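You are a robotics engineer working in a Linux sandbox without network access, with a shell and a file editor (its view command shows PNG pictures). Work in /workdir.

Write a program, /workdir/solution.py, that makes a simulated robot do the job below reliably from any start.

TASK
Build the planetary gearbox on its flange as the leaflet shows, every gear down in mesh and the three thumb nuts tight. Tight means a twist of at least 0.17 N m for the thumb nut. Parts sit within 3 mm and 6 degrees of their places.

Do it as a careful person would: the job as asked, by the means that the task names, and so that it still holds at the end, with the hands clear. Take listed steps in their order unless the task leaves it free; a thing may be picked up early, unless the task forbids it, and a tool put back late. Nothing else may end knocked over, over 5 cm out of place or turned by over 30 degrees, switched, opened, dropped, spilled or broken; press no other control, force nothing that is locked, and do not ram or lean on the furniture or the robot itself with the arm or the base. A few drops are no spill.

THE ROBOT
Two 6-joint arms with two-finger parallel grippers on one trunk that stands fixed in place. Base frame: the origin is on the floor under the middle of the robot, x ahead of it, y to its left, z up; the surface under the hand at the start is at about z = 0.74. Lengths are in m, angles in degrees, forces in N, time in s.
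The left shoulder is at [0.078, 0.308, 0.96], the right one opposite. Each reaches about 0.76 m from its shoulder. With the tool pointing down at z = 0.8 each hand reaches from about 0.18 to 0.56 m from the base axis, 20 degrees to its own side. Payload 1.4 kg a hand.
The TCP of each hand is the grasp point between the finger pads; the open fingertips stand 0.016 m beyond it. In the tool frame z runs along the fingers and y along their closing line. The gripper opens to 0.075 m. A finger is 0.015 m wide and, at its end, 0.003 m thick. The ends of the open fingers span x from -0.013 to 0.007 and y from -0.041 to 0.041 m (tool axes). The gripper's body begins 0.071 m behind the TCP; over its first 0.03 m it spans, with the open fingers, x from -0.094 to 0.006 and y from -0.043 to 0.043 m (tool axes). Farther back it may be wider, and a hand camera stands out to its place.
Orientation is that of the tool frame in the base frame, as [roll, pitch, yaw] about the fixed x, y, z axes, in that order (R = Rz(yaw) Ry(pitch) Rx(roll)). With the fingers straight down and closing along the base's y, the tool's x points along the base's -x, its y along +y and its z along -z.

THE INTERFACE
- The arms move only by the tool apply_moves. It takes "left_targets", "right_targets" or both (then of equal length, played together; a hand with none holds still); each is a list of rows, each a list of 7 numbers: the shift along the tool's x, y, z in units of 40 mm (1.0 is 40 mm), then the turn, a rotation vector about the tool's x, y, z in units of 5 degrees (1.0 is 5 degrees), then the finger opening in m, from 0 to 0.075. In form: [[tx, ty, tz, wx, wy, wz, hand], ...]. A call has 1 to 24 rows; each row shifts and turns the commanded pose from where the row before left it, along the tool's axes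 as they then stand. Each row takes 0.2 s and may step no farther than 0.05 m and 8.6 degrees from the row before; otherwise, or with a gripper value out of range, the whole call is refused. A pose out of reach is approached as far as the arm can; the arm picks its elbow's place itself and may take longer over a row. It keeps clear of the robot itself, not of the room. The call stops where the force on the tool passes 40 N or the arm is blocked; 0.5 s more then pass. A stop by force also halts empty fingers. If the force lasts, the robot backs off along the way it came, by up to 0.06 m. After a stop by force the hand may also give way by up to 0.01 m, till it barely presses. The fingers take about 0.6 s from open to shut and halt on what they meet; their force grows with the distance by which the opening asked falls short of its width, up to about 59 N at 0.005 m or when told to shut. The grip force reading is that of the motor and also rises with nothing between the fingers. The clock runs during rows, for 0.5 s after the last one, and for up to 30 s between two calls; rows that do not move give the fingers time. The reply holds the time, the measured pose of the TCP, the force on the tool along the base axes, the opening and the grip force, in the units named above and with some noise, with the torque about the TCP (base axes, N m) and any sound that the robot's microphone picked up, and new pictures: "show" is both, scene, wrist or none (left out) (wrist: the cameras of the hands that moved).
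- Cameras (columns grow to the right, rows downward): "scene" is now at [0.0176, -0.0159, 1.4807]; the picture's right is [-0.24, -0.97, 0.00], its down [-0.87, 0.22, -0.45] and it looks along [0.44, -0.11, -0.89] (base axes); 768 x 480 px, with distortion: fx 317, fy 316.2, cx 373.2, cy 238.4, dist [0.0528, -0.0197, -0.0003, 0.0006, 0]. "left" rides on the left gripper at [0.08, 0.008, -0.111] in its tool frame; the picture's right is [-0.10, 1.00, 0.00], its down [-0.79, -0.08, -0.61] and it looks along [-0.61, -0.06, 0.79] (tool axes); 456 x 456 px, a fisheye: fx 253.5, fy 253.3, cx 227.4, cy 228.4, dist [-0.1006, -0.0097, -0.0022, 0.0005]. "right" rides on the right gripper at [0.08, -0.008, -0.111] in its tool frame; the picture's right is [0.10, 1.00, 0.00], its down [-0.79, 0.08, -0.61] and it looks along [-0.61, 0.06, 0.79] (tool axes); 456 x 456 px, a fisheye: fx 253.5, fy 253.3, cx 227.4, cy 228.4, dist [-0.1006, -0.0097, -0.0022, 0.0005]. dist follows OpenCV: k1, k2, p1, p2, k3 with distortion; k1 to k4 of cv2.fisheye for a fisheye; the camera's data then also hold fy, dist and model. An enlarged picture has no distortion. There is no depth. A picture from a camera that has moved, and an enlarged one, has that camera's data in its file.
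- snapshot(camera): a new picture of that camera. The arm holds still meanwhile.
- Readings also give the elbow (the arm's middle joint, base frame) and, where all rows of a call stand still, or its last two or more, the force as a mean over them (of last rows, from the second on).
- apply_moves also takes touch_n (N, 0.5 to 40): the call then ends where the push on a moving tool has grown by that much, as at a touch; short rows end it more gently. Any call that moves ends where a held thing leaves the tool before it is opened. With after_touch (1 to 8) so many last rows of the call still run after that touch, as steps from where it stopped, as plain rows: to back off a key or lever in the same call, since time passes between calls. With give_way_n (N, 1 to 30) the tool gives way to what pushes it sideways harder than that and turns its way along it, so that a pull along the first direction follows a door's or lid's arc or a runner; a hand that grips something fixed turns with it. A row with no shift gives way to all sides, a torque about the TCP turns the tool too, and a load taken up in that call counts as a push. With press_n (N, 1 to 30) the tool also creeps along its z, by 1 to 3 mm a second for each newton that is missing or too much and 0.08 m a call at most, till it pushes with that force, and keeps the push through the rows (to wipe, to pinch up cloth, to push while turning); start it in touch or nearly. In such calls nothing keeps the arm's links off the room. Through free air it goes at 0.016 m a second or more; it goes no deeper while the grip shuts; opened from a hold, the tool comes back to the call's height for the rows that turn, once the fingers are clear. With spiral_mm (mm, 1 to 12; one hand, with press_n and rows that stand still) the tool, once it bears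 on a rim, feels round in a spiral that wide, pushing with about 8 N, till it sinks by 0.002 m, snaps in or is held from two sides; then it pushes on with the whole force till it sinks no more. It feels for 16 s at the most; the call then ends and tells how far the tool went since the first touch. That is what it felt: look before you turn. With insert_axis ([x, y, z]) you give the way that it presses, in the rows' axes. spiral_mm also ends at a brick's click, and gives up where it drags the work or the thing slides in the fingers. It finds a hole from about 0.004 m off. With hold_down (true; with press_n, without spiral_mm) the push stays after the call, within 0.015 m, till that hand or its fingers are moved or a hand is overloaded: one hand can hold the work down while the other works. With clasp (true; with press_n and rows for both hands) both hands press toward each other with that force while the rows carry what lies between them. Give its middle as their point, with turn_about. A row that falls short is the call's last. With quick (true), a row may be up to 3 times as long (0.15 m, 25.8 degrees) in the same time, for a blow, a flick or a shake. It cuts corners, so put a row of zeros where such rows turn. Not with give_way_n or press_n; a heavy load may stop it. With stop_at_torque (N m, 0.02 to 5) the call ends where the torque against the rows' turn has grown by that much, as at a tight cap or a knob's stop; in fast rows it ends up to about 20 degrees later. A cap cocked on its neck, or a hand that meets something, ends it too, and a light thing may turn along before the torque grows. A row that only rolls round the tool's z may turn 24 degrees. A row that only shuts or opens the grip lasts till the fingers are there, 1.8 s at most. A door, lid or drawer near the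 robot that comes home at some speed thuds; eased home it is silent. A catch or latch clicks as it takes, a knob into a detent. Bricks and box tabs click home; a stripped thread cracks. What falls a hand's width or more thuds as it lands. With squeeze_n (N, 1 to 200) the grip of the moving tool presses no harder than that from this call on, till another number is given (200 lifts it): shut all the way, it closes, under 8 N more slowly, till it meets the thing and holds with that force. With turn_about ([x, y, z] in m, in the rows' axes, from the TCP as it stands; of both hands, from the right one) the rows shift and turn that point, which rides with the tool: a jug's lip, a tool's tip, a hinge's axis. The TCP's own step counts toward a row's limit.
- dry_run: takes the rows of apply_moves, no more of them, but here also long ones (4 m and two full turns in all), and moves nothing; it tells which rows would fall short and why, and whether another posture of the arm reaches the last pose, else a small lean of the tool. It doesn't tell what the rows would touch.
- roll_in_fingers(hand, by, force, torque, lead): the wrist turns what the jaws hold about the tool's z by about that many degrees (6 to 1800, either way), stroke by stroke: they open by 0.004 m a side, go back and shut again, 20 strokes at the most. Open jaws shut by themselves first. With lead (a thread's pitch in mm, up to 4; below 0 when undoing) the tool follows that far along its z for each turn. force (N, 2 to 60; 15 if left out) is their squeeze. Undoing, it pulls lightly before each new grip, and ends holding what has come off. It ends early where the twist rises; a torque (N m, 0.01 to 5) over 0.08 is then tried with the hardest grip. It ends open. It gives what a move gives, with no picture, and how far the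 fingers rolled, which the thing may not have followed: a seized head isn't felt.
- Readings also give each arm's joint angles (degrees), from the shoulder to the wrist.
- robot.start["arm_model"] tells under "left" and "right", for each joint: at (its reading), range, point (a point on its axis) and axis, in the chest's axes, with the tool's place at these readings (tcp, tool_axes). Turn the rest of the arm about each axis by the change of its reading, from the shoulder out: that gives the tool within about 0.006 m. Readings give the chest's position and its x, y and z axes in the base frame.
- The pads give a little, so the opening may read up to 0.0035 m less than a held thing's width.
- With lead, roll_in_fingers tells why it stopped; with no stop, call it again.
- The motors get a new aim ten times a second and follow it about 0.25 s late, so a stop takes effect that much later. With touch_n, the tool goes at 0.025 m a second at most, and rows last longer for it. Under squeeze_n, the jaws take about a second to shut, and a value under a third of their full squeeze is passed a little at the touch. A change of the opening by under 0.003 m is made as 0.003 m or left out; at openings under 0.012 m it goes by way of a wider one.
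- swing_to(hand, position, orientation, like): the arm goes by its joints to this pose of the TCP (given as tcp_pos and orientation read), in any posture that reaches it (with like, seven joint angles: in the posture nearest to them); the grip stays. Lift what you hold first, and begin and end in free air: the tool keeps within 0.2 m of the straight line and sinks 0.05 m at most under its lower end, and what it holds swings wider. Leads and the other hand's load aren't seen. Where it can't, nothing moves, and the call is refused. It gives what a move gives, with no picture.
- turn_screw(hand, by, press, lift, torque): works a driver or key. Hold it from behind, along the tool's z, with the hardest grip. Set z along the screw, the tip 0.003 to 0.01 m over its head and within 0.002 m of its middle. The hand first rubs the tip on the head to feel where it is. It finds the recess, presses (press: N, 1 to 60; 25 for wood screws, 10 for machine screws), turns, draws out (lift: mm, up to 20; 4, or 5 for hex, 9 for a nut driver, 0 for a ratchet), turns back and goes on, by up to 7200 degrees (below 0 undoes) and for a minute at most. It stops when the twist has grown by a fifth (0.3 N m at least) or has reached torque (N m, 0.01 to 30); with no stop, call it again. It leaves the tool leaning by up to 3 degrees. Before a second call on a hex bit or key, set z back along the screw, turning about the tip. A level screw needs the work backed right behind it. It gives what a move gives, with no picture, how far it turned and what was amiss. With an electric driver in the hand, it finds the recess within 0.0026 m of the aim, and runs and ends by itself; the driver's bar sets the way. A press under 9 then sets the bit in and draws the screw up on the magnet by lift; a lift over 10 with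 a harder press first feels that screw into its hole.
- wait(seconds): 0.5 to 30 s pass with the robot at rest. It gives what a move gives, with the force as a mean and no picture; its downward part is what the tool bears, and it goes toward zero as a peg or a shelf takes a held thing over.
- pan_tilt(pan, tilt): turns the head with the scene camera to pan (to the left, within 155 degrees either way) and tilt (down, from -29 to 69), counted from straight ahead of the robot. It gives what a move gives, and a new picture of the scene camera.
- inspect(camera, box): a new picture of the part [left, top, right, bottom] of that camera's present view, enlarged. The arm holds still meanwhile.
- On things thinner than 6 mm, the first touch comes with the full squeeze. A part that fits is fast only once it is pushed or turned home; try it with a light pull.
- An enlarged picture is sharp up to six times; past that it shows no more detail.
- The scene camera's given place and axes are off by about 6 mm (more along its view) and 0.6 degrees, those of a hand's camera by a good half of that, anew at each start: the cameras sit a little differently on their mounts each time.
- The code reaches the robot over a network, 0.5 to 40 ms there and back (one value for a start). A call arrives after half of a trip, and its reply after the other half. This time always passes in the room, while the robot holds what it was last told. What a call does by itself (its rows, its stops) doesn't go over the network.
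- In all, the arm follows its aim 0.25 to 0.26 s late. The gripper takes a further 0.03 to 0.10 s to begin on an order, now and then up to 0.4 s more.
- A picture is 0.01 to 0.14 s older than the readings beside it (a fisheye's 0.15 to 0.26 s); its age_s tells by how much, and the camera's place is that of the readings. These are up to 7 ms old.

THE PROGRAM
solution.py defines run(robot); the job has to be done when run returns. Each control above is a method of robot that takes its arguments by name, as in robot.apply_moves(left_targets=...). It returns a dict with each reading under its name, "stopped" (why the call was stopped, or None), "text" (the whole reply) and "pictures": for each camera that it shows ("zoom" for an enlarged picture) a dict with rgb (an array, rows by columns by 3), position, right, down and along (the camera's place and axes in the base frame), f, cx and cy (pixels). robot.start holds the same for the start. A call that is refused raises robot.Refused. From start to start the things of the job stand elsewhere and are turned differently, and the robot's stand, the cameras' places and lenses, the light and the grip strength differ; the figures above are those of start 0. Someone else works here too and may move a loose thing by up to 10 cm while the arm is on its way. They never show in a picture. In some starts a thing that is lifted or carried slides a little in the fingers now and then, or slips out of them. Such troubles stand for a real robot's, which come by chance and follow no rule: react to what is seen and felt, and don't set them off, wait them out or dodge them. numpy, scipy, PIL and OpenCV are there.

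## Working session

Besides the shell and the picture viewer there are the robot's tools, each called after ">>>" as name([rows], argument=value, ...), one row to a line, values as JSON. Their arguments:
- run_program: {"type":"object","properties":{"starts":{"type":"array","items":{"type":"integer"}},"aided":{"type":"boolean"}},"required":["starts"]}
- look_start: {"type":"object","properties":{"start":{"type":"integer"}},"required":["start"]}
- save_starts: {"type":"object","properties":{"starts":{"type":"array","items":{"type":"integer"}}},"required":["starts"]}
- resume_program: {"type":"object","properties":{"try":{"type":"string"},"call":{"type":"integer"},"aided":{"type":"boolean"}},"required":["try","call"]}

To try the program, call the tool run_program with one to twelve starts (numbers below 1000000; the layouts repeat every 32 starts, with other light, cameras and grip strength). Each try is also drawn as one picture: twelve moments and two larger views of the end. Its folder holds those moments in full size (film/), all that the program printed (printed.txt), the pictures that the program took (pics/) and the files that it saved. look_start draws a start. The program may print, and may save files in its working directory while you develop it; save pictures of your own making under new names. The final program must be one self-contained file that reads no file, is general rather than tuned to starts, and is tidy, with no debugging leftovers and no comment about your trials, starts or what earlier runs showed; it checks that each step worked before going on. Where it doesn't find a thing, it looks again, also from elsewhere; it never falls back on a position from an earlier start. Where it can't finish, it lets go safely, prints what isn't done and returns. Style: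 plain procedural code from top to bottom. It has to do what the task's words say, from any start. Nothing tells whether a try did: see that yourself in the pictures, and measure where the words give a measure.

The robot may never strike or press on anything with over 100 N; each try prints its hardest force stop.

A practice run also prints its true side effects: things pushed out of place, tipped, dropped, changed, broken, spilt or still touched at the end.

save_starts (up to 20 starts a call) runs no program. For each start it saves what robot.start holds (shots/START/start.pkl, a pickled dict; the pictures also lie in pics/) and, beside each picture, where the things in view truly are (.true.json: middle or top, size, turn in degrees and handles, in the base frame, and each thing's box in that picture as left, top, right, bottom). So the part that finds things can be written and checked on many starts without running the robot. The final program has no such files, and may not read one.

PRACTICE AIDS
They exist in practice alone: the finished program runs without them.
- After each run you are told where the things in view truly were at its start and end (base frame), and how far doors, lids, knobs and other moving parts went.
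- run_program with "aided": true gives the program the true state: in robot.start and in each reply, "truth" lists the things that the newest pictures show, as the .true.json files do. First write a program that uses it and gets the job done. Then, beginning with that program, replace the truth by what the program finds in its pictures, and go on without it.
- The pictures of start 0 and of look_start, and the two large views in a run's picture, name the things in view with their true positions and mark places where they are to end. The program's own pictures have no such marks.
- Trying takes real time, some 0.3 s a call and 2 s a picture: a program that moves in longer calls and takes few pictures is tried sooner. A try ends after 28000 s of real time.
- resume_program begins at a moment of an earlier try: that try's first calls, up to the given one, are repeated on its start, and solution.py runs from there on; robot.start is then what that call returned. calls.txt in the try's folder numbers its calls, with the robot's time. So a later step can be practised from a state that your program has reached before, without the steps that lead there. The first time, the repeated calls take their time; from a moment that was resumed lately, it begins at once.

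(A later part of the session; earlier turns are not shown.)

```bash
cd /workdir; ls runs; cat runs/003_start0/printed.txt | cut -c1-420 | sed -e 's/  */ /g' | awk 'NR<=112' | grep -v '^left_' | sed -e 's/ cmd .* got/ got/' -e 's/None//'
```

```text
001_start0
003_start0
zero t 0.8 got [ 0.1 -0.1 0. ] err [ 0.1 -0.1 0. ] rot [0. 0. 0.] F [-0.2, 0.4, 0.2] [-0.02, 0.01, 0.0]  [4.7, 8.0, 0.0, 100.3, 71.5, 89.3, 4.5]
t: 0.8
right_tcp_pos: [0.3238, -0.2727, 0.9611]
right_orientation: [179.3, 0.2, -179.8]
right_wrist_force: [-0.2, 0.4, 0.2]
right_mean force: [0.32, -0.01, -0.03]
right_moment: [-0.02, 0.01, 0.0]
right_width: 0.0749
right_finger_force: 0.2
right_joint angles: [4.7, 8.0, 0.0, 100.3, 71.5, 89.3, 4.5]
right_elbow: [0.1159, -0.2951, 1.2212]
right joints allow a turn about the tool's z of: [120.0, -130.0]
chest position: [0.0, -0.0001, 0.96]
chest axes: [[1.0, 0.0, 0.0], [0.0, 1.0, 0.0], [0.0, 0.0, 1.0]]
head pan, tilt: [-14.1, 63.2]
dict_keys(['stopped', 'text', 't', 'left_tcp_pos', 'left_orientation', 'left_wrist_force', 'left_mean force', 'left_moment', 'left_width', 'left_finger_force', 'left_joint angles', 'left_elbow', 'right_tcp_pos', 'right_orientation', 'right_wrist_force', 'right_mean force', 'right_moment', 'right_width', 'right_finger_force', 'right_joint angles', 'right_elbow', "right joints allow a turn about the tool's z of", 'ches
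zero t 1.5 got [ 0.1 -0.1 0. ] err [ 0.1 -0.1 0. ] rot [0. 0. 0.] F [1.4, 0.2, -0.4] [-0.01, 0.0, -0.02]  [4.7, 8.0, 0.0, 100.3, 71.5, 89.3, 4.5]
zero t 2.2 got [ 0.1 -0.1 0. ] err [ 0.1 -0.1 0. ] rot [0. 0. 0.] F [0.6, 0.7, -0.2] [0.01, 0.01, 0.03]  [4.7, 8.0, 0.0, 100.3, 71.5, 89.3, 4.5]
zero t 2.9 got [ 0.1 -0.1 0. ] err [ 0.1 -0.1 0. ] rot [0. 0. 0.] F [-0.2, 0.2, 0.2] [-0.01, 0.01, -0.01]  [4.7, 8.0, 0.0, 100.3, 71.5, 89.3, 4.5]
ax0 1 t 3.6 got [0.1 0. 0. ] err [1.1 0. 0. ] rot [0. 0. 0.] F [1.1, 0.2, 0.0] [0.04, -0.02, 0.04]  [4.7, 8.0, 0.0, 100.3, 71.5, 89.3, 4.5]
ax0 1 t 4.3 got [0. 0.1 0. ] err [2. 0.1 0. ] rot [0. 0. 0.] F [3.1, 0.4, 1.4] [0.01, -0.01, 0.01]  [4.7, 7.9, 0.0, 100.3, 71.5, 89.3, 4.5]
ax0 1 t 5.0 got [-0.1 0. 0. ] err [2.9 0. 0. ] rot [0. 0. 0.] F [5.0, 0.9, 2.1] [-0.04, 0.0, -0.02]  [4.7, 7.9, 0.0, 100.3, 71.4, 89.3, 4.5]
ax0 1 t 5.8 got [-0.7 -0.5 -0.4] err [ 3.3 -0.5 -0.4] rot [-0. 0.1 -0. ] F [4.7, -0.3, 1.0] [0.01, 0.01, -0.03]  [4.7, 7.9, 0.0, 100.5, 71.4, 89.3, 4.5]
ax0 1 t 6.5 got [-1.3 -0.7 -1.2] err [ 3.7 -0.7 -1.2] rot [-0. 0.3 -0.1] F [5.7, 0.7, 2.1] [0.03, -0.01, -0.02]  [4.6, 7.9, 0.0, 100.7, 71.5, 89.3, 4.5]
ax0 1 t 7.2 got [-2.7 -0.8 -1.5] err [ 3.3 -0.8 -1.5] rot [-0. 0.4 -0.1] F [6.0, 1.0, 1.8] [-0.01, 0.02, -0.02]  [4.7, 7.8, 0.0, 101.0, 71.4, 89.3, 4.5]
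ax0 1 t 7.9 got [-3.8 -0.8 -1.8] err [ 3.2 -0.8 -1.8] rot [-0.1 0.5 -0.1] F [7.0, 1.0, 1.9] [0.03, 0.05, -0.02]  [4.7, 7.6, 0.0, 101.2, 71.4, 89.3, 4.5]
ax0 1 t 8.6 got [-5.2 -1.3 -1.3] err [ 2.8 -1.3 -1.3] rot [-0.1 0.4 -0.1] F [5.7, 1.1, 2.4] [-0.01, 0.03, -0.03]  [4.6, 7.2, 0.0, 101.6, 71.4, 89.3, 4.5]
ax0 -1 t 9.3 got [-5.2 -1. -1.3] err [ 1.8 -1. -1.3] rot [-0. 0.4 -0.1] F [3.9, 0.1, 1.2] [0.01, 0.0, 0.0]  [4.7, 7.2, 0.0, 101.6, 71.4, 89.3, 4.5]
ax0 -1 t 10.0 got [-5.2 -1. -1.3] err [ 0.8 -1. -1.3] rot [-0.1 0.5 -0.1] F [2.0, 0.0, 0.6] [0.0, 0.03, -0.02]  [4.7, 7.2, 0.0, 101.6, 71.4, 89.3, 4.5]
ax0 -1 t 10.8 got [-5.5 -0.4 -1.2] err [-0.5 -0.4 -1.2] rot [-0.1 0.5 0. ] F [0.5, -0.6, -0.4] [0.01, -0.01, 0.01]  [4.7, 7.2, 0.0, 101.6, 71.5, 89.3, 4.5]
ax0 -1 t 11.5 got [-5.4 -0.4 -1.2] err [-1.4 -0.4 -1.2] rot [-0.1 0.5 0. ] F [0.0, -1.2, -0.5] [0.01, 0.01, -0.03]  [4.7, 7.2, 0.0, 101.6, 71.4, 89.3, 4.5]
ax0 -1 t 12.2 got [-5.5 -0.1 -1.1] err [-2.5 -0.1 -1.1] rot [-0.1 0.5 0. ] F [-1.0, -1.5, -1.3] [-0.02, -0.04, 0.03]  [4.8, 7.2, 0.0, 101.5, 71.5, 89.3, 4.6]
ax0 -1 t 12.9 got [-5.3 -0.2 -1.1] err [-3.3 -0.2 -1.1] rot [-0. 0.5 -0. ] F [-2.3, -0.2, -1.2] [0.03, -0.01, 0.04]  [4.8, 7.2, 0.0, 101.5, 71.5, 89.3, 4.5]
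ax0 -1 t 13.6 got [-5.2 -0.6 -1.1] err [-4.2 -0.6 -1.1] rot [-0.1 0.5 0. ] F [-4.0, -0.2, -1.7] [0.02, 0.01, 0.02]  [4.7, 7.2, 0.0, 101.5, 71.5, 89.3, 4.5]
ax0 -1 t 14.3 got [-5.1 -0.6 -1.1] err [-5.1 -0.6 -1.1] rot [-0. 0.4 0. ] F [-4.0, -0.8, -2.5] [0.01, -0.04, 0.0]  [4.7, 7.2, 0.0, 101.5, 71.5, 89.3, 4.5]
ax1 1 t 15.1 got [-5.1 -0.3 -1. ] err [-5.1 -1.3 -1. ] rot [-0. 0.4 0. ] F [-4.7, 0.4, -1.5] [0.0, 0.01, -0.01]  [4.7, 7.2, 0.0, 101.5, 71.5, 89.3, 4.5]
ax1 1 t 15.8 got [-5.1 0. -1. ] err [-5.1 -2. -1. ] rot [-0. 0.4 0. ] F [-5.2, -1.3, -3.0] [0.02, 0.0, 0.01]  [4.8, 7.2, 0.0, 101.5, 71.5, 89.3, 4.6]
ax1 1 t 16.5 got [-4.8 -0.1 -1. ] err [-4.8 -3.1 -1. ] rot [-0. 0.4 0.1] F [-4.9, -1.5, -2.3] [0.03, 0.05, 0.08]  [4.8, 7.3, 0.0, 101.5, 71.4, 89.3, 4.6]
ax1 1 t 17.2 got [-4.4 0.1 -0.8] err [-4.4 -3.9 -0.8] rot [-0. 0.3 0.1] F [-6.0, -1.8, -3.4] [-0.01, 0.0, 0.05]  [4.8, 7.3, 0.0, 101.3, 71.5, 89.3, 4.6]
ax1 1 t 17.9 got [-4.1 1.3 -0.5] err [-4.1 -3.7 -0.6] rot [-0. 0.3 0.2] F [-5.7, -1.2, -2.7] [0.02, -0.01, 0.08]  [5.1, 7.3, 0.0, 101.2, 71.5, 89.3, 4.7]
ax1 1 t 18.6 got [-4.1 2.8 -0.5] err [-4.1 -3.2 -0.6] rot [-0. 0.2 0.2] F [-5.1, -2.4, -1.4] [0.0, 0.03, 0.02]  [5.4, 7.3, 0.0, 101.2, 71.5, 89.3, 5.0]
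ax1 1 t 19.3 got [-4. 3.4 -0.4] err [-4. -3.6 -0.5] rot [-0. 0.2 0.1] F [-4.2, -1.6, -1.9] [-0.03, -0.01, 0.04]  [5.4, 7.3, 0.0, 101.2, 71.4, 89.3, 5.1]
ax1 1 t 20.1 got [-4.1 4.7 -0.2] err [-4.1 -3.3 -0.3] rot [-0. 0.2 0.1] F [-3.8, -2.5, -2.1] [0.01, 0.01, 0.07]  [5.7, 7.3, 0.0, 101.2, 71.5, 89.3, 5.4]
ax1 -1 t 20.8 got [-4.1 5. -0.2] err [-4.1 -2. -0.3] rot [-0. 0.2 0.1] F [-5.5, -1.5, -1.5] [0.04, 0.02, 0.0]  [5.8, 7.3, 0.0, 101.1, 71.5, 89.3, 5.5]
ax1 -1 t 21.5 got [-4. 4.9 -0.1] err [-4. -1.1 -0.2] rot [-0. 0.2 0.1] F [-5.6, -1.4, -1.9] [-0.01, 0.03, 0.02]  [5.7, 7.3, 0.0, 101.1, 71.5, 89.3, 5.5]
ax1 -1 t 22.2 got [-3.9 4.5 -0.1] err [-3.9 -0.5 -0.2] rot [-0. 0.2 -0. ] F [-4.9, -0.4, -1.7] [0.02, 0.02, 0.03]  [5.6, 7.4, 0.0, 101.1, 71.5, 89.3, 5.4]
ax1 -1 t 22.9 got [-3.6 3.9 -0.3] err [-3.6 -0.1 -0.3] rot [-0. 0.2 -0.1] F [-6.2, 0.4, -2.5] [-0.03, 0.0, -0.01]  [5.5, 7.4, 0.0, 101.1, 71.5, 89.3, 5.4]
ax1 -1 t 23.6 got [-3.6 3.8 -0.2] err [-3.6 0.8 -0.2] rot [-0. 0.2 -0.2] F [-3.7, 0.2, -1.1] [0.01, 0.01, -0.03]  [5.5, 7.4, 0.0, 101.1, 71.5, 89.3, 5.4]
ax1 -1 t 24.3 got [-3.5 3.8 -0.2] err [-3.5 1.8 -0.2] rot [-0. 0.2 -0.2] F [-4.6, 0.7, -2.6] [-0.05, 0.01, -0.03]  [5.5, 7.4, 0.0, 101.1, 71.5, 89.3, 5.4]
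ax1 -1 t 25.1 got [-3.5 2.5 -0.1] err [-3.5 1.5 -0.1] rot [-0. 0.2 -0.2] F [-4.8, 1.0, -2.1] [0.06, -0.02, -0.05]  [5.3, 7.4, 0.0, 101.1, 71.5, 89.3, 5.3]
ax1 -1 t 25.8 got [-3.4 2.4 0. ] err [-3.4 2.4 0. ] rot [-0. 0.1 -0.2] F [-4.7, 0.9, -1.5] [0.0, 0.01, -0.05]  [5.3, 7.4, 0.0, 101.1, 71.5, 89.3, 5.2]
ax2 1 t 26.5 got [-3.4 2. -0.4] err [-3.4 2. 0.6] rot [-0. 0.1 -0.2] F [-3.0, 1.8, -0.9] [0.0, 0.08, -0.07]  [5.1, 7.4, 0.0, 101.1, 71.4, 89.3, 5.1]
ax2 1 t 27.2 got [-3.2 1.2 -0.2] err [-3.2 1.2 1.8] rot [-0. 0.1 -0.2] F [-2.8, 1.3, -0.3] [-0.03, 0.05, -0.1]  [5.0, 7.4, 0.0, 101.1, 71.4, 89.3, 5.0]
ax2 1 t 27.9 got [-3.2 1.2 -0.2] err [-3.2 1.2 2.8] rot [-0. 0.1 -0.1] F [-1.2, -0.3, 0.9] [0.0, 0.08, -0.05]  [5.0, 7.4, 0.0, 101.1, 71.4, 89.3, 4.9]
ax2 1 t 28.6 got [-3.2 1.1 -0.3] err [-3.2 1.1 3.7] rot [-0. 0.1 -0.1] F [-0.7, 0.2, 1.1] [-0.01, 0.07, -0.02]  [5.0, 7.4, 0.0, 101.1, 71.4, 89.3, 4.9]
ax2 1 t 29.3 got [-1.9 1.3 -0.5] err [-1.9 1.2 4.5] rot [ 0. -0.2 -0.1] F [0.1, 0.4, 1.9] [0.02, 0.05, -0.04]  [5.0, 7.4, 0.0, 101.1, 71.1, 89.3, 4.9]
ax2 1 t 30.1 got [-0.7 1.2 -0.9] err [-0.7 1.1 5.1] rot [ 0. -0.5 -0.1] F [-0.8, 1.3, 2.1] [-0.01, 0.09, -0.03]  [5.0, 7.4, 0.0, 101.1, 70.8, 89.3, 4.9]
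ax2 1 t 30.8 got [-0.3 1.3 -1.1] err [-0.3 1.2 5.9] rot [ 0. -0.6 -0.1] F [-1.0, 0.2, 1.5] [0.02, 0.1, -0.02]  [5.0, 7.4, 0.0, 101.1, 70.7, 89.3, 4.9]
ax2 1 t 31.5 got [ 0.2 1.4 -1.8] err [0.2 1.3 6.2] rot [ 0. -0.7 -0.1] F [1.2, 0.4, 3.8] [0.03, 0.06, -0.02]  [5.0, 7.4, 0.0, 101.3, 70.4, 89.3, 4.9]
ax2 -1 t 32.2 got [ 0.3 1.3 -2. ] err [0.3 1.2 5. ] rot [ 0. -0.7 -0.1] F [0.2, 1.4, 1.9] [-0.04, 0.02, -0.07]  [5.0, 7.4, 0.0, 101.3, 70.3, 89.3, 4.9]
ax2 -1 t 32.9 got [ 0.3 1.3 -2. ] err [0.3 1.2 4. ] rot [ 0. -0.7 -0.2] F [-2.0, 1.0, 0.8] [-0.02, 0.02, -0.04]  [5.0, 7.4, 0.0, 101.3, 70.3, 89.3, 4.9]
ax2 -1 t 33.6 got [ 0.2 1.2 -2.1] err [0.2 1.1 2.9] rot [ 0. -0.7 -0.2] F [-0.3, 0.9, 1.2] [-0.02, 0.04, -0.04]  [5.0, 7.4, 0.0, 101.3, 70.3, 89.3, 4.9]
ax2 -1 t 34.4 got [ 0.1 1.3 -2. ] err [0.1 1.3 2. ] rot [ 0. -0.6 -0.2] F [-2.7, 0.9, 0.0] [0.02, -0.07, -0.05]  [5.0, 7.4, 0.0, 101.3, 70.4, 89.3, 4.9]
ax2 -1 t 35.1 got [ 0.1 1.3 -2. ] err [0.1 1.3 1. ] rot [ 0. -0.6 -0.1] F [-1.6, -0.3, -0.4] [0.01, -0.03, 0.03]  [5.0, 7.4, 0.0, 101.3, 70.4, 89.3, 4.9]
ax2 -1 t 35.8 got [-0.1 1.3 -1.9] err [-0.1 1.3 0.1] rot [ 0. -0.6 -0.1] F [-2.8, 0.1, -1.9] [0.0, -0.07, 0.0]  [5.0, 7.4, 0.0, 101.3, 70.5, 89.3, 4.9]
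ax2 -1 t 36.5 got [-0.8 1.4 -1.9] err [-0.8 1.4 -0.9] rot [ 0. -0.5 -0.1] F [-3.7, 0.1, -1.7] [-0.03, -0.08, -0.05]  [5.0, 7.4, 0.0, 101.3, 70.6, 89.3, 4.9]
ax2 -1 t 37.2 got [-1.6 1.1 -1.5] err [-1.6 1.1 -1.5] rot [ 0. -0.2 -0.2] F [-4.6, -0.3, -3.5] [0.02, -0.07, -0.11]  [5.0, 7.4, 0.0, 101.3, 70.8, 89.3, 4.9]
down t 38.3 got [ -6.2 1.9 -114.8] err [-6.6 0.4 5.2] rot [-0.21 2.1 0.1 ] F [0.4, -1.1, 1.4] [-0.01, 0.06, 0.02]  [5.2, 16.2, 0.0, 118.2, 47.4, 89.3, 5.0]
zero t 39.5 got [ 4.7 2.8 -117.8] err [4.3 1.3 2.2] rot [ 0. -0.5 0.1] F [-0.4, -0.4, 2.8] [0.0, 0.07, 0.04]  [5.2, 16.3, 0.0, 118.3, 44.7, 89.3, 5.0]
t: 43.0
right_tcp_pos: [0.3281, -0.2698, 0.8431]
right_orientation: [179.3, 0.7, -179.7]
right_wrist_force: [0.7, -0.3, 1.8]
right_mean force: [0.56, -0.32, 2.11]
right_moment: [0.0, 0.09, 0.01]
right_width: 0.0749
right_finger_force: 0.0
right_joint angles: [5.2, 16.3, 0.0, 118.3, 44.7, 89.3, 5.0]
right_elbow: [0.1539, -0.2909, 1.213]
chest position: [0.0, -0.0001, 0.96]
chest axes: [[1.0, 0.0, 0.0], [0.0, 1.0, 0.0], [0.0, 0.0, 1.0]]
head pan, tilt: [-14.1, 63.2]
fwd t 44.1 got [ 124.7 6.2 -118.8] err [4.3 4.3 0.8] rot [ 0.2 -2.7 -0.29] F [-4.6, 0.1, -0.7] [0.01, 0.0, -0.02]  [4.2, 38.1, 0.0, 84.9, 54.0, 89.3, 4.3]
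zero t 45.2 got [ 116.8 5.2 -117.7] err [-3.6 3.3 1.9] rot [ 0. -0.7 -0.2] F [-8.9, 1.0, -0.1] [0.03, -0.05, -0.08]  [4.1, 38.3, 0.0, 84.6, 56.1, 89.3, 4.1]
left t 46.3 got [ 121. 120.3 -114.4] err [ 1. -1.6 3.7] rot [ 0.73 -1.49 1.81] F [-7.7, -2.4, -0.6] [-0.07, -0.04, 0.05]  [18.9, 43.4, 0.0, 75.1, 59.5, 89.2, 16.9]
zero t 47.4 got [ 117.5 121.9 -114.5] err [-2.5 0. 3.6] rot [ 0.41 -0.7 0.6 ] F [-8.4, -3.7, -1.4] [0.03, -0.07, 0.07]  [19.1, 43.5, 0.0, 74.9, 60.4, 89.2, 18.3]
{'stopped': , 'text': 'right hand would fall short: row 2, 3, 4, 5, 6 (row 2: joint 4 at its end (1 is at the shoulder); short by 0.006 m and 0.0 degrees; no clear posture reaches the last pose from here)', 'right hand would fall short': 'row 2, 3, 4, 5, 6 (row 2: joint 4 at its end (1 is at the shoulder); short by 0.006 m and 0.0 degrees; no clear posture reaches the last pose from here)', 'truth': [{'name': 'ge
right t 48.5 got [ 119.1 2.5 -125.2] err [-1.3 0.6 -5.6] rot [-0.18 1.4 -2. ] F [8.0, -0.5, -0.2] [0.15, 0.07, -0.08]  [3.6, 41.4, 0.0, 81.6, 58.2, 89.4, 5.4]
up t 49.3 got [122.4 -0.3 -96.5] err [ 2.1 -1.7 -16.9] rot [-0.1 0.4 -0.6] F [-0.6, -0.4, -2.2] [0.01, -0.06, -0.1]  [3.3, 39.2, 0.0, 78.3, 62.7, 89.4, 3.7]
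yaw t 50.0 got [118.9 -1.1 -90.8] err [ -1.4 -2.5 -11.2] rot [-0.09 1.09 0.3 ] F [0.6, -0.1, -2.4] [-0.01, -0.06, 0.03]  [3.2, 38.7, 0.0, 77.9, 64.2, 89.4, 3.8]
yaw t 50.7 got [117.9 -0.8 -90.4] err [ -2.4 -2.2 -10.8] rot [-0.08 1.28 1. ] F [-3.1, 0.2, -2.7] [-0.04, -0.07, 0.09]  [3.2, 38.7, 0.0, 77.9, 64.5, 89.3, 4.1]
yaw t 51.4 got [118.1 -0.2 -90.1] err [ -2.2 -1.6 -10.5] rot [-0.16 1.27 0.8 ] F [0.0, -0.2, -2.6] [0.03, -0.02, 0.04]  [3.2, 38.7, 0.0, 77.9, 64.5, 89.4, 5.2]
yaw t 52.1 got [117.3 0.6 -90.1] err [ -3. -0.8 -10.5] rot [-0.13 1.46 0.8 ] F [-2.4, 0.2, -2.2] [-0.02, -0.1, 0.08]  [3.2, 38.7, 0.0, 77.9, 64.7, 89.3, 6.2]
yaw t 52.8 got [117.4 1.3 -89.9] err [ -2.9 -0.1 -10.3] rot [-0.11 1.45 0.9 ] F [-0.3, -0.3, -2.6] [0.02, -0.02, 0.07]  [3.2, 38.7, 0.0, 77.9, 64.7, 89.4, 7.1]
```

```bash
cd /workdir
cat > dev/kin0.py <<'EOF'
import numpy as np, cv2, time, pickle
from scipy.spatial.transform import Rotation as Rot
J6=[0,1,3,4,5,6]
ARM={}
LOG=[]
def mk(p,R):
    T=np.eye(4); T[:3,:3]=R; T[:3,3]=p; return T
def rv(v): return Rot.from_rotvec(v).as_matrix()
def lg(R): return Rot.from_matrix(R).as_rotvec()
def pose(r,h):
    return mk(r[h+'_tcp_pos'], Rot.from_euler('xyz',r[h+'_orientation'],degrees=True).as_matrix())
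def init_arm(s,h):
    m=s['arm_model'][h]; c=np.array(s['chest position'])
    ax=np.array(m['axis'])[J6]; ax/=np.linalg.norm(ax,axis=1)[:,None]
    ARM[h]=dict(at=np.radians(np.array(m['at'])[J6]),pt=np.array(m['point'])[J6]+c,ax=ax,
      T0=mk(np.array(m['tcp'])+c,Rot.from_matrix(np.array(m['tool_axes']).T).as_matrix()),rng=np.radians(np.array(m['range'])[J6]),grip=0.075)
    a=ARM[h]; a['cmd']=a['T0'].copy(); a['qc']=a['at'].copy()
def fk(h,q,jac=False):
    a=ARM[h]; T=np.eye(4); P=[];A=[]
    for i in range(6):
        P.append(T[:3,:3]@a['pt'][i]+T[:3,3]); A.append(T[:3,:3]@a['ax'][i])
        R=rv(a['ax'][i]*(q[i]-a['at'][i])); T=T@mk(a['pt'][i]-R@a['pt'][i],R)
    T=T@a['T0']
    if not jac: return T
    P=np.array(P);A=np.array(A)
    return T,np.vstack([np.cross(A,T[:3,3]-P).T,A.T])
def ik(h,T,q):
    q=q.copy()
    for i in range(50):
        F,J=fk(h,q,True)
        e=np.r_[T[:3,3]-F[:3,3],lg(T[:3,:3]@F[:3,:3].T)]
        if np.abs(e).max()<1e-7: break
        d=np.linalg.solve(J.T@J+1e-6*np.eye(6),J.T@e); q+=d*min(1,0.3/np.abs(d).max())
    return q,np.abs(e).max()
def readq(r,h):
    q=np.radians(np.array(r[h+'_joint angles'])[J6]); T=pose(r,h)
    F,J=fk(h,q,True)
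    e=np.r_[T[:3,3]-F[:3,3],lg(T[:3,:3]@F[:3,:3].T)]
    W=np.r_[[1/1e-4]*3,[1/5e-4]*3]
    A=np.vstack([J*W[:,None],np.eye(6)/5e-4])
    return q+np.linalg.lstsq(A,np.r_[e*W,np.zeros(6)],rcond=None)[0]
def send(robot,h,Ts,grip=None,tag='',**k):
    a=ARM[h]; rows=[]; C=a['cmd']
    if grip is not None: a['grip']=grip
    for T in Ts:
        D=np.linalg.inv(C)@T; C=T
        rows.append([float(x) for x in np.r_[D[:3,3]/0.04,np.degrees(lg(D[:3,:3]))/5,a['grip']]])
    r=robot.apply_moves(**{h+'_targets':rows},**k)
    a['cmd']=C; a['qc']=ik(h,C,a['qc'])[0]; a['q']=readq(r,h); a['T']=pose(r,h)
    LOG.append(dict(tag=tag,h=h,cmd=C,qc=a['qc'].copy(),q=a['q'].copy(),r={k:v for k,v in r.items() if k not in('pictures','text')},pics={k:{x:y for x,y in v.items() if x!='rgb'} for k,v in r.get('pictures',{}).items()}))
    if r['stopped']: print('STOP',tag,r['stopped'])
    return r
def line(A,B,step=0.025,ang=6):
    w=lg(B[:3,:3]@A[:3,:3].T); d=B[:3,3]-A[:3,3]
    n=int(max(1,np.ceil(np.linalg.norm(d)/step),np.ceil(np.degrees(np.linalg.norm(w))/ang)))
    return [mk(A[:3,3]+d*t,rv(w*t)@A[:3,:3]) for t in np.arange(1,n+1)/n]
def goto(robot,h,T,grip=None,step=0.025,hold=2,**k):
    Ts=line(ARM[h]['cmd'],T,step)+[T]*hold
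    for i in range(0,len(Ts),24): r=send(robot,h,Ts[i:i+24],grip,**k)
    return r
DOWN=np.diag([-1.,1,-1])
def down(p,yaw=0,tilt=0):
    return mk(p,rv([0,0,np.radians(yaw)])@rv([0,-np.radians(tilt),0])@DOWN)
def dump(robot):
    pickle.dump(dict(log=LOG,start={k:v for k,v in robot.start.items() if k!='pictures'}),open('log.pkl','wb'))
EOF
cat > dev/e2.py <<'EOF'
def run(robot):
    for h in ('left','right'): init_arm(robot.start,h)
    for h,s in (('right',-1),('left',1)):
        goto(robot,h,down([0.36,s*0.3,0.9]))
        goto(robot,h,down([0.38,s*0.05,0.86],-s*38))
        q0=ARM[h]['qc'].copy()
        seq=np.r_[np.arange(0,3,.25),np.arange(3,-3,-.25),np.arange(-3,3,.25),np.arange(3,-.1,-.25)]
        for x in seq:
            send(robot,h,[fk(h,q0+np.radians(x)*np.array([1,-1,1,1,1,1]))],tag='tri')
        for i in range(6): send(robot,h,[ARM[h]['cmd']]*1,tag='hold')
        for i in range(6): send(robot,h,[ARM[h]['cmd']]*20,tag='hold')
        for amp in (3,1.5,2,2.5):
          for sg in (1,-1):
            send(robot,h,[fk(h,q0+np.radians(sg*amp)*np.array([1,-1,1,1,1,1]))],tag='step')
            for i in range(2): send(robot,h,[ARM[h]['cmd']]*1,tag='step')
        goto(robot,h,down([0.36,s*0.3,0.9]))
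    dump(robot)
EOF
cat dev/kin0.py dev/e2.py > solution.py
```

```text
(no output)
```

>>> run_program(starts=[0,1])

```text
start 0: the program crashed; ended at 93 s after 91 calls; force stops 0; side effects: none; picture: runs/004_start0/film.png
truly, at the start (base frame, m): gearbox flange middle [0.568, 0.018, 0.791], turned 42.0 degrees; bronze bush middle [0.371, 0.133, 0.749], turned 156.0 degrees; blue output carrier middle [0.392, 0.291, 0.763], turned 165.0 degrees; orange sun carrier middle [0.419, -0.301, 0.76], turned -49.0 degrees; ring gear middle [0.518, 0.217, 0.753], turned 28.0 degrees; planet gear middle [0.633, 0.167, 0.749], turned -30.0 degrees; planet gear middle [0.373, 0.395, 0.749], turned -77.0 degrees; planet gear middle [0.6, 0.414, 0.749], turned -66.0 degrees; ring gear middle [0.585, -0.223, 0.753], turned -112.0 degrees; planet gear middle [0.561, -0.12, 0.749], turned -46.0 degrees; planet gear middle [0.309, 0.054, 0.749], turned -70.0 degrees; planet gear middle [0.358, -0.211, 0.749], turned 151.0 degrees; red sun gear middle [0.533, -0.344, 0.764], turned 177.0 degrees; gearbox cover middle [0.401, -0.042, 0.753], turned -98.0 degrees; thumb nut middle [0.406, -0.138, 0.746], turned -30.0 degrees; thumb nut middle [0.355, -0.392, 0.746], turned -120.0 degrees
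truly, at the end (base frame, m): gearbox flange middle [0.568, 0.018, 0.791], turned 42.0 degrees; bronze bush middle [0.371, 0.133, 0.749], turned 156.0 degrees; blue output carrier middle [0.392, 0.291, 0.763], turned 165.0 degrees; orange sun carrier middle [0.419, -0.301, 0.76], turned -49.0 degrees; ring gear middle [0.518, 0.217, 0.753], turned 28.0 degrees; planet gear middle [0.633, 0.167, 0.749], turned -30.0 degrees; planet gear middle [0.373, 0.395, 0.749], turned -77.0 degrees; planet gear middle [0.6, 0.414, 0.749], turned -66.0 degrees; ring gear middle [0.585, -0.223, 0.753], turned -112.0 degrees; planet gear middle [0.561, -0.12, 0.749], turned -46.0 degrees; planet gear middle [0.309, 0.054, 0.749], turned -70.0 degrees; planet gear middle [0.358, -0.211, 0.749], turned 151.0 degrees; red sun gear middle [0.533, -0.344, 0.764], turned 177.0 degrees; gearbox cover middle [0.401, -0.042, 0.753], turned -98.0 degrees; thumb nut middle [0.406, -0.138, 0.746], turned -30.0 degrees; thumb nut middle [0.355, -0.392, 0.746], turned -120.0 degrees
Traceback (most recent call last):
  File "solution.py", line 79, in run
    send(robot,h,[fk(h,q0+np.radians(sg*amp)*np.array([1,-1,1,1,1,1]))],tag='step')
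    ~~~~^^^^^^^^^^^^^^^^^^^^^^^^^^^^^^^^^^^^^^^^^^^^^^^^^^^^^^^^^^^^^^^^^^^^^^^^^^^
  File "solution.py", line 48, in send
    r=robot.apply_moves(**{h+'_targets':rows},**k)
Refused: row 1 steps farther than a row can; nothing moved

start 1: the program crashed; ended at 96 s after 91 calls; force stops 0; side effects: none; picture: runs/004_start1/film.png
truly, at the start (base frame, m): gearbox flange middle [0.609, 0.05, 0.791], turned -90.0 degrees; bronze bush middle [0.452, 0.333, 0.749], turned 10.0 degrees; blue output carrier middle [0.656, 0.17, 0.763], turned 6.0 degrees; orange sun carrier middle [0.54, -0.307, 0.76], turned -87.0 degrees; ring gear middle [0.44, 0.439, 0.753], turned 94.0 degrees; planet gear middle [0.621, 0.266, 0.749], turned 3.0 degrees; planet gear middle [0.567, 0.386, 0.749], turned -123.0 degrees; planet gear middle [0.525, 0.257, 0.749], turned -117.0 degrees; ring gear middle [0.642, -0.114, 0.753], turned -25.0 degrees; planet gear middle [0.654, -0.221, 0.749], turned 17.0 degrees; planet gear middle [0.533, -0.149, 0.749], turned 143.0 degrees; planet gear middle [0.451, -0.259, 0.749], turned -47.0 degrees; red sun gear middle [0.48, -0.095, 0.764], turned -118.0 degrees; gearbox cover middle [0.415, 0.122, 0.753], turned -28.0 degrees; thumb nut middle [0.506, -0.389, 0.746], turned -47.0 degrees; thumb nut middle [0.552, -0.24, 0.746], turned 7.0 degrees
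truly, at the end (base frame, m): gearbox flange middle [0.609, 0.05, 0.791], turned -90.0 degrees; bronze bush middle [0.452, 0.333, 0.749], turned 10.0 degrees; blue output carrier middle [0.656, 0.17, 0.763], turned 6.0 degrees; orange sun carrier middle [0.54, -0.307, 0.76], turned -87.0 degrees; ring gear middle [0.44, 0.439, 0.753], turned 94.0 degrees; planet gear middle [0.621, 0.266, 0.749], turned 3.0 degrees; planet gear middle [0.567, 0.386, 0.749], turned -123.0 degrees; planet gear middle [0.525, 0.257, 0.749], turned -117.0 degrees; ring gear middle [0.642, -0.114, 0.753], turned -25.0 degrees; planet gear middle [0.654, -0.221, 0.749], turned 17.0 degrees; planet gear middle [0.533, -0.149, 0.749], turned 143.0 degrees; planet gear middle [0.451, -0.259, 0.749], turned -47.0 degrees; red sun gear middle [0.48, -0.095, 0.764], turned -118.0 degrees; gearbox cover middle [0.415, 0.122, 0.753], turned -28.0 degrees; thumb nut middle [0.506, -0.389, 0.746], turned -47.0 degrees; thumb nut middle [0.552, -0.24, 0.746], turned 7.0 degrees
Traceback (most recent call last):
  File "solution.py", line 79, in run
    send(robot,h,[fk(h,q0+np.radians(sg*amp)*np.array([1,-1,1,1,1,1]))],tag='step')
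    ~~~~^^^^^^^^^^^^^^^^^^^^^^^^^^^^^^^^^^^^^^^^^^^^^^^^^^^^^^^^^^^^^^^^^^^^^^^^^^^
  File "solution.py", line 48, in send
    r=robot.apply_moves(**{h+'_targets':rows},**k)
Refused: row 1 steps farther than a row can; nothing moved
```

```bash
cd /workdir; ls runs runs/*4_*; python3 -c "import matplotlib" 
```

```text
runs:
001_start0
003_start0
004_start0
004_start1

runs/004_start0:
calls.txt
film
film.png
pics
printed.txt
solution.py

runs/004_start1:
calls.txt
film
film.png
pics
printed.txt
solution.pyTraceback (most recent call last):
  File "<string>", line 1, in <module>
    import matplotlib
ModuleNotFoundError: No module named 'matplotlib'
```

```bash
cd /workdir; cat >> dev/kin0.py <<'EOF'
def camT(c): return mk(c['position'],Rot.from_matrix(np.array([c['right'],c['down'],c['along']]).T).as_matrix())
def proj_raw(c,Pc):
    Pc=np.atleast_2d(Pc); d=c['dist']
    if c['model']=='fisheye':
        r=np.hypot(Pc[:,0],Pc[:,1])+1e-12; th=np.arctan2(r,Pc[:,2]); t=th*(1+d[0]*th**2+d[1]*th**4+d[2]*th**6+d[3]*th**8)
        x,y=Pc[:,0]/r*t,Pc[:,1]/r*t
    else:
        a,b=Pc[:,0]/Pc[:,2],Pc[:,1]/Pc[:,2]; r2=a*a+b*b; k=1+d[0]*r2+d[1]*r2**2+d[4]*r2**3
        x,y=a*k+2*d[2]*a*b+d[3]*(r2+2*a*a),b*k+d[2]*(r2+2*b*b)+2*d[3]*a*b
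    return np.c_[c['f']*x+c['cx'],c['fy']*y+c['cy']]
def reach_ok(h,T):
    a=ARM[h]; q,e=ik(h,T,a['at'])
    return e<1e-5 and (q>a['rng'][:,0]+0.06).all() and (q<a['rng'][:,1]-0.06).all() and q[2]>0.3
def note(tag,r):
    LOG.append(dict(tag=tag,r={k:v for k,v in r.items() if k not in('pictures','text')},pics={k:{x:y for x,y in v.items() if x!='rgb'} for k,v in r.get('pictures',{}).items()}))
SH={'left':np.array([0.06,0.3]),'right':np.array([0.06,-0.3])}
def bearing(h,p): d=np.array(p[:2])-SH[h]; return np.degrees(np.arctan2(d[1],d[0]))
EOF
cat > dev/e2.py <<'EOF'
def fric(robot):
    for h,s in (('right',-1),('left',1)):
        goto(robot,h,down([0.36,s*0.3,0.9]))
        goto(robot,h,down([0.38,s*0.05,0.86],-s*38))
        q0=ARM[h]['qc'].copy()
        seq=np.r_[np.arange(0,3,.25),np.arange(3,-3,-.25),np.arange(-3,3,.25),np.arange(3,-.1,-.25)]
        for x in seq:
            send(robot,h,[fk(h,q0+np.radians(x)*np.array([1,-1,1,1,1,1]))],tag='tri')
        for i in range(4): send(robot,h,[ARM[h]['cmd']]*1,tag='hold')
        for i in range(4): send(robot,h,[ARM[h]['cmd']]*20,tag='hold')
        for amp in (2,1.5,2.2):
          for sg in (1,-1):
            send(robot,h,[fk(h,q0+np.radians(sg*amp)*np.array([1,-1,1,1,1,1]))],tag='step')
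            for i in range(2): send(robot,h,[ARM[h]['cmd']]*1,tag='step')
        goto(robot,h,down([0.3,s*0.4,0.95]))
def views(robot):
    tr=robot.start['truth']; n=0
    for idx in (1,2,4,6,0,3,11,12,13,14):
        t=tr[idx]; p=np.array(t['centre']); h='left' if p[1]>0 else 'right'; s=1 if h=='left' else -1
        big=t['size'][0]>0.09
        for tilt in (-30,0,45):
            T=down(p,bearing(h,p),tilt)
            back=0.11 if t['name'].endswith('flange') else 0.055
            T[:3,3]+=T[:3,:3]@np.array([0.585,0,-0.811])*back
            if tilt>0: T[2,3]+=0.02
            if not reach_ok(h,T): print('skip',t['name'],tilt); continue
            U=ARM[h]['cmd'].copy(); U[2,3]=0.89
            V=T.copy(); V[2,3]=0.89
            if reach_ok(h,U): goto(robot,h,U,hold=0)
            if reach_ok(h,V): goto(robot,h,V,hold=0)
            goto(robot,h,T,hold=3)
            r=robot.snapshot(camera=h); note('snap',r); c=r['pictures'][h]
            C=np.linalg.inv(camT(c)); pc=C[:3,:3]@p+C[:3,3]; u=proj_raw(c,pc)[0]
            w=max(38,253*(max(t['size'])*0.62+0.018)/np.linalg.norm(pc))
            r=robot.inspect(camera=h,box=[int(u[0]-w),int(u[1]-w),int(u[0]+w),int(u[1]+w)]); note(f"zoom {t['name']} {tilt}",r); n+=2
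            z=r['pictures']['zoom']
            cv2.imwrite(f"v_{t['name'].split()[0]}{idx}_{tilt}.png",z['rgb'][:,:,::-1])
        U=ARM[h]['cmd'].copy(); U[2,3]=0.89
        if reach_ok(h,U): goto(robot,h,U,hold=0)
        if idx==0: goto(robot,h,down([0.3,s*0.4,0.95]))
def run(robot):
    for h in ('left','right'): init_arm(robot.start,h)
    try:
        fric(robot); views(robot)
    finally: dump(robot)
EOF
cat dev/kin0.py dev/e2.py > solution.py
```

```text
(no output)
```

>>> run_program(starts=[0], aided=true)

```text
start 0: the program ran to its end; ended at 314 s after 311 calls; force stops 0; side effects: none; picture: runs/005_start0/film.png
truly, at the start (base frame, m): gearbox flange middle [0.568, 0.018, 0.791], turned 42.0 degrees; bronze bush middle [0.371, 0.133, 0.749], turned 156.0 degrees; blue output carrier middle [0.392, 0.291, 0.763], turned 165.0 degrees; orange sun carrier middle [0.419, -0.301, 0.76], turned -49.0 degrees; ring gear middle [0.518, 0.217, 0.753], turned 28.0 degrees; planet gear middle [0.633, 0.167, 0.749], turned -30.0 degrees; planet gear middle [0.373, 0.395, 0.749], turned -77.0 degrees; planet gear middle [0.6, 0.414, 0.749], turned -66.0 degrees; ring gear middle [0.585, -0.223, 0.753], turned -112.0 degrees; planet gear middle [0.561, -0.12, 0.749], turned -46.0 degrees; planet gear middle [0.309, 0.054, 0.749], turned -70.0 degrees; planet gear middle [0.358, -0.211, 0.749], turned 151.0 degrees; red sun gear middle [0.533, -0.344, 0.764], turned 177.0 degrees; gearbox cover middle [0.401, -0.042, 0.753], turned -98.0 degrees; thumb nut middle [0.406, -0.138, 0.746], turned -30.0 degrees; thumb nut middle [0.355, -0.392, 0.746], turned -120.0 degrees
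truly, at the end (base frame, m): gearbox flange middle [0.568, 0.018, 0.791], turned 42.0 degrees; bronze bush middle [0.388, 0.064, 0.749], turned 143.0 degrees; blue output carrier middle [0.392, 0.291, 0.763], turned 165.0 degrees; orange sun carrier middle [0.419, -0.301, 0.76], turned -49.0 degrees; ring gear middle [0.518, 0.217, 0.753], turned 28.0 degrees; planet gear middle [0.633, 0.167, 0.749], turned -30.0 degrees; planet gear middle [0.373, 0.395, 0.749], turned -77.0 degrees; planet gear middle [0.6, 0.414, 0.749], turned -66.0 degrees; ring gear middle [0.585, -0.223, 0.753], turned -112.0 degrees; planet gear middle [0.561, -0.12, 0.749], turned -46.0 degrees; planet gear middle [0.309, 0.054, 0.749], turned -70.0 degrees; planet gear middle [0.358, -0.211, 0.749], turned 151.0 degrees; red sun gear middle [0.533, -0.344, 0.764], turned 177.0 degrees; gearbox cover middle [0.401, -0.042, 0.753], turned -98.0 degrees; thumb nut middle [0.406, -0.138, 0.746], turned -30.0 degrees; thumb nut middle [0.355, -0.392, 0.746], turned -120.0 degrees
skip bronze bush -30
skip blue output carrier -30
skip ring gear -30
skip gearbox flange -30
skip gearbox flange 0
skip orange sun carrier -30
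skip planet gear 45
skip red sun gear -30
skip gearbox cover -30
skip thumb nut -30
```

```bash
cd /workdir; ls runs; ls $(ls -d runs/* | tail -1)
```

```text
001_start0
003_start0
004_start0
004_start1
005_start0
calls.txt
film
film.png
log.pkl
pics
printed.txt
solution.py
v_blue2_0.png
v_blue2_45.png
v_bronze1_0.png
v_bronze1_45.png
v_gearbox0_45.png
v_gearbox13_0.png
v_gearbox13_45.png
v_orange3_0.png
v_orange3_45.png
v_planet11_-30.png
v_planet11_0.png
v_planet6_-30.png
v_planet6_0.png
v_planet6_45.png
v_red12_0.png
v_red12_45.png
v_ring4_0.png
v_ring4_45.png
v_thumb14_0.png
v_thumb14_45.png
```

```bash
cd /workdir; cat > dev/plot.py <<'EOF'
import numpy as np, cv2
COL=[(200,0,0),(0,0,220),(0,150,0),(200,0,200),(0,160,200),(100,100,0),(0,0,0)]
def panel(series,title='',w=420,h=300,line=True):
    im=np.full((h,w,3),255,np.uint8)
    X=np.concatenate([s[0] for s in series]);Y=np.concatenate([s[1] for s in series])
    x0,x1,y0,y1=X.min(),X.max(),Y.min(),Y.max()
    x1+=1e-9;y1+=1e-9
    f=lambda x,y:(int(45+(x-x0)/(x1-x0)*(w-55)),int(h-22-(y-y0)/(y1-y0)*(h-45)))
    def ticks(a,b):
        st=10**np.floor(np.log10((b-a)/2.5)); st*= 5 if (b-a)/st>15 else 2 if (b-a)/st>8 else 1
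        return np.arange(np.ceil(a/st)*st,b,st)
    for t in ticks(x0,x1): cv2.line(im,f(t,y0),f(t,y1),(225,225,225)); cv2.putText(im,f'{t:.3g}',(f(t,y0)[0]-8,h-6),0,.35,(0,0,0))
    for t in ticks(y0,y1): cv2.line(im,f(x0,t),f(x1,t),(225,225,225)); cv2.putText(im,f'{t:.3g}',(2,f(x0,t)[1]+4),0,.35,(0,0,0))
    for k,s in enumerate(series):
        P=[f(a,b) for a,b in zip(s[0],s[1])]
        for i,p in enumerate(P):
            cv2.circle(im,p,2,COL[k%7],-1)
            if i and line: cv2.line(im,P[i-1],p,COL[k%7],1,cv2.LINE_AA)
    cv2.putText(im,title,(50,14),0,.45,(0,0,0))
    return im
def grid(ims,n,path):
    h=max(i.shape[0] for i in ims); w=max(i.shape[1] for i in ims)
    ims=[cv2.copyMakeBorder(i,0,h-i.shape[0],0,w-i.shape[1],cv2.BORDER_CONSTANT) for i in ims]
    while len(ims)%n: ims.append(np.zeros_like(ims[0]))
    cv2.imwrite(path,np.vstack([np.hstack(ims[i:i+n]) for i in range(0,len(ims),n)]))
EOF
cat > /tmp/a.py <<'EOF'
import sys; sys.path.insert(0,'dev')
from kin0 import *; from plot import *
np.set_printoptions(precision=2,suppress=True,linewidth=200)
d=pickle.load(open('runs/005_start0/log.pkl','rb')); L=d['log']
for h in('left','right'): init_arm(d['start'],h)
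ims=[]
for j in range(6):
    S=[]
    for h in('right','left'):
        E=[e for e in L if e['tag']=='tri' and e['h']==h]
        qc=np.degrees([e['qc'][j] for e in E]); q=np.degrees([e['q'][j] for e in E])
        S.append((qc-qc[0],qc-q))
    ims.append(panel(S,f'j{j+1} qc-q vs qc'))
grid(ims,3,'/tmp/p.png')
err=[]
for e in L:
    if 'h' in e:
        h=e['h'];F=fk(h,np.radians(np.array(e['r'][h+'_joint angles'])[J6]));T=pose(e['r'],h)
        err.append(np.r_[(F-T)[:3,3]*1000,np.degrees(lg(F[:3,:3]@T[:3,:3].T))])
err=np.array(err); print(err.mean(0),err.std(0),np.abs(err).max(0))
for e in L:
    if e['tag'] in('hold','step') and e['h']=='right': print(e['tag'],e['r']['t'],np.degrees(e['qc']-e['q']),np.degrees(e['q']))
print([ (e['tag'],e['pics']) for e in L if e['tag'].startswith('zoom')][0])
print([ (e['tag'],e['pics']) for e in L if e['tag'].startswith('snap')][0])
EOF
python3 /tmp/a.py
```

```text
[-0.   -0.11 -0.07 -0.    0.    0.  ] [0.22 0.23 0.24 0.04 0.05 0.05] [0.67 0.94 0.63 0.13 0.13 0.13]
hold 60.1 [-0.49  0.99 -0.86 -0.62 -0.8  -0.79] [38.5  42.87 72.2  65.43 90.8   0.8 ]
hold 60.8 [-0.48  0.99 -0.85 -0.62 -0.8  -0.79] [38.49 42.87 72.19 65.43 90.8   0.8 ]
hold 61.6 [-0.48  0.96 -0.79 -0.64 -0.8  -0.78] [38.48 42.9  72.13 65.45 90.8   0.79]
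hold 62.3 [-0.47  0.95 -0.79 -0.64 -0.8  -0.78] [38.48 42.9  72.12 65.45 90.8   0.79]
hold 66.8 [-0.42  0.94 -0.75 -0.58 -0.79 -0.8 ] [38.42 42.91 72.09 65.39 90.79  0.82]
hold 71.3 [-0.39  0.88 -0.65 -0.61 -0.8  -0.79] [38.4  42.98 71.98 65.42 90.8   0.8 ]
hold 75.8 [-0.37  0.86 -0.57 -0.6  -0.81 -0.78] [38.38 43.   71.91 65.41 90.8   0.79]
hold 80.3 [-0.34  0.84 -0.55 -0.58 -0.8  -0.77] [38.35 43.02 71.89 65.39 90.79  0.78]
step 81.0 [ 0.41 -1.02  0.95  0.98  0.81  0.81] [39.6  42.87 72.39 65.83 91.19  1.2 ]
step 81.8 [ 0.19 -1.04  0.73  0.69  0.73  0.5 ] [39.82 42.89 72.61 66.12 91.27  1.51]
step 82.5 [ 0.19 -1.04  0.73  0.69  0.73  0.5 ] [39.82 42.89 72.61 66.12 91.27  1.51]
step 83.2 [-0.3   1.02 -0.74 -1.36 -1.49 -1.4 ] [36.31 44.84 70.08 64.17 89.49 -0.59]
step 83.9 [-0.    0.77 -0.65 -0.67 -0.58 -0.4 ] [36.01 45.09 69.99 63.48 88.58 -1.59]
step 84.6 [-0.01  0.77 -0.67 -0.62 -0.58 -0.4 ] [36.02 45.08 70.01 63.43 88.57 -1.59]
step 85.3 [ 0.38 -2.11  0.87  1.49  1.26  1.39] [39.13 44.47 71.97 64.82 90.24  0.12]
step 86.0 [ 0.1  -1.57  0.63  0.88  0.71  0.81] [39.4  43.92 72.21 65.43 90.79  0.7 ]
step 86.8 [ 0.11 -1.56  0.63  0.88  0.71  0.81] [39.39 43.92 72.21 65.43 90.79  0.7 ]
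step 87.5 [-0.54  1.27 -1.75 -1.07 -1.11 -1.11] [37.05 44.08 71.59 64.37 89.6  -0.37]
step 88.2 [-0.33  1.24 -1.54 -0.47 -0.69 -0.81] [36.83 44.12 71.38 63.78 89.18 -0.68]
step 88.9 [-0.33  1.24 -1.52 -0.43 -0.69 -0.81] [36.84 44.12 71.36 63.74 89.18 -0.68]
step 89.6 [ 0.12 -1.56 -0.65  2.02  1.37  1.12] [40.08 43.22 74.18 64.99 90.83  1.09]
step 90.3 [-0.19 -0.84 -0.86  1.59  0.69  0.21] [40.39 42.5  74.4  65.42 91.51  2.  ]
step 91.0 [-0.18 -0.84 -0.86  1.59  0.65  0.16] [40.39 42.5  74.4  65.42 91.55  2.05]
step 91.8 [-0.68  1.76 -1.65 -0.95 -1.5  -1.88] [36.48 44.3  70.79 63.56 89.3  -0.31]
step 92.5 [-0.34  1.3  -1.45 -0.4  -0.53 -0.86] [36.14 44.75 70.59 63.01 88.33 -1.32]
step 93.2 [-0.33  1.3  -1.44 -0.4  -0.52 -0.81] [36.14 44.76 70.58 63.   88.32 -1.37]
('zoom bronze bush 0', {'zoom': {'position': array([0.28, 0.19, 0.91]), 'right': array([ 0.56,  0.83, -0.01]), 'down': array([ 0.65, -0.43,  0.63]), 'along': array([ 0.52, -0.36, -0.78]), 'f': 1026.9, 'cx': 207.5, 'cy': 322.4, 'age_s': 0.203}})
('snap', {'left': {'position': array([0.28, 0.19, 0.91]), 'right': array([ 0.56,  0.83, -0.01]), 'down': array([ 0.65, -0.43,  0.63]), 'along': array([ 0.52, -0.36, -0.78]), 'f': 253.5, 'cx': 227.4, 'cy': 228.4, 'fy': 253.3, 'dist': array([-0.1 , -0.01, -0.  ,  0.  ]), 'model': 'fisheye', 'age_s': 0.203}})
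```

View /tmp/p.png

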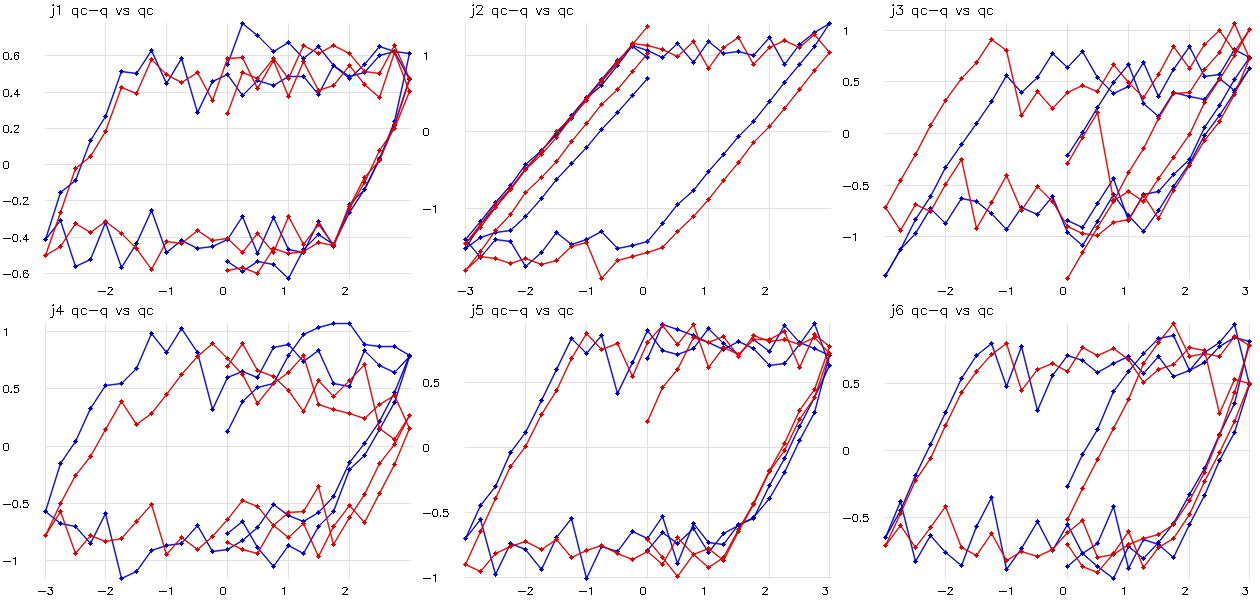

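```bash
cd /workdir; cat > /tmp/a.py <<'EOF'
import sys; sys.path.insert(0,'dev')
from plot import *
R='runs/005_start0/v_'
print(cv2.imread(R+'blue2_0.png').shape)
grid([cv2.imread(R+n+'.png') for n in 'blue2_0 blue2_45 orange3_0 orange3_45 bronze1_0 bronze1_45'.split()],3,'/tmp/p.png')
grid([cv2.imread(R+n+'.png') for n in 'planet6_-30 planet6_0 planet6_45 red12_0 red12_45 thumb14_45'.split()],3,'/tmp/p2.png')
grid([cv2.imread(R+n+'.png') for n in 'ring4_0 ring4_45 gearbox0_45 gearbox13_0 gearbox13_45 thumb14_0'.split()],3,'/tmp/p3.png')
EOF
python3 /tmp/a.py
```

```text
(456, 456, 3)
```

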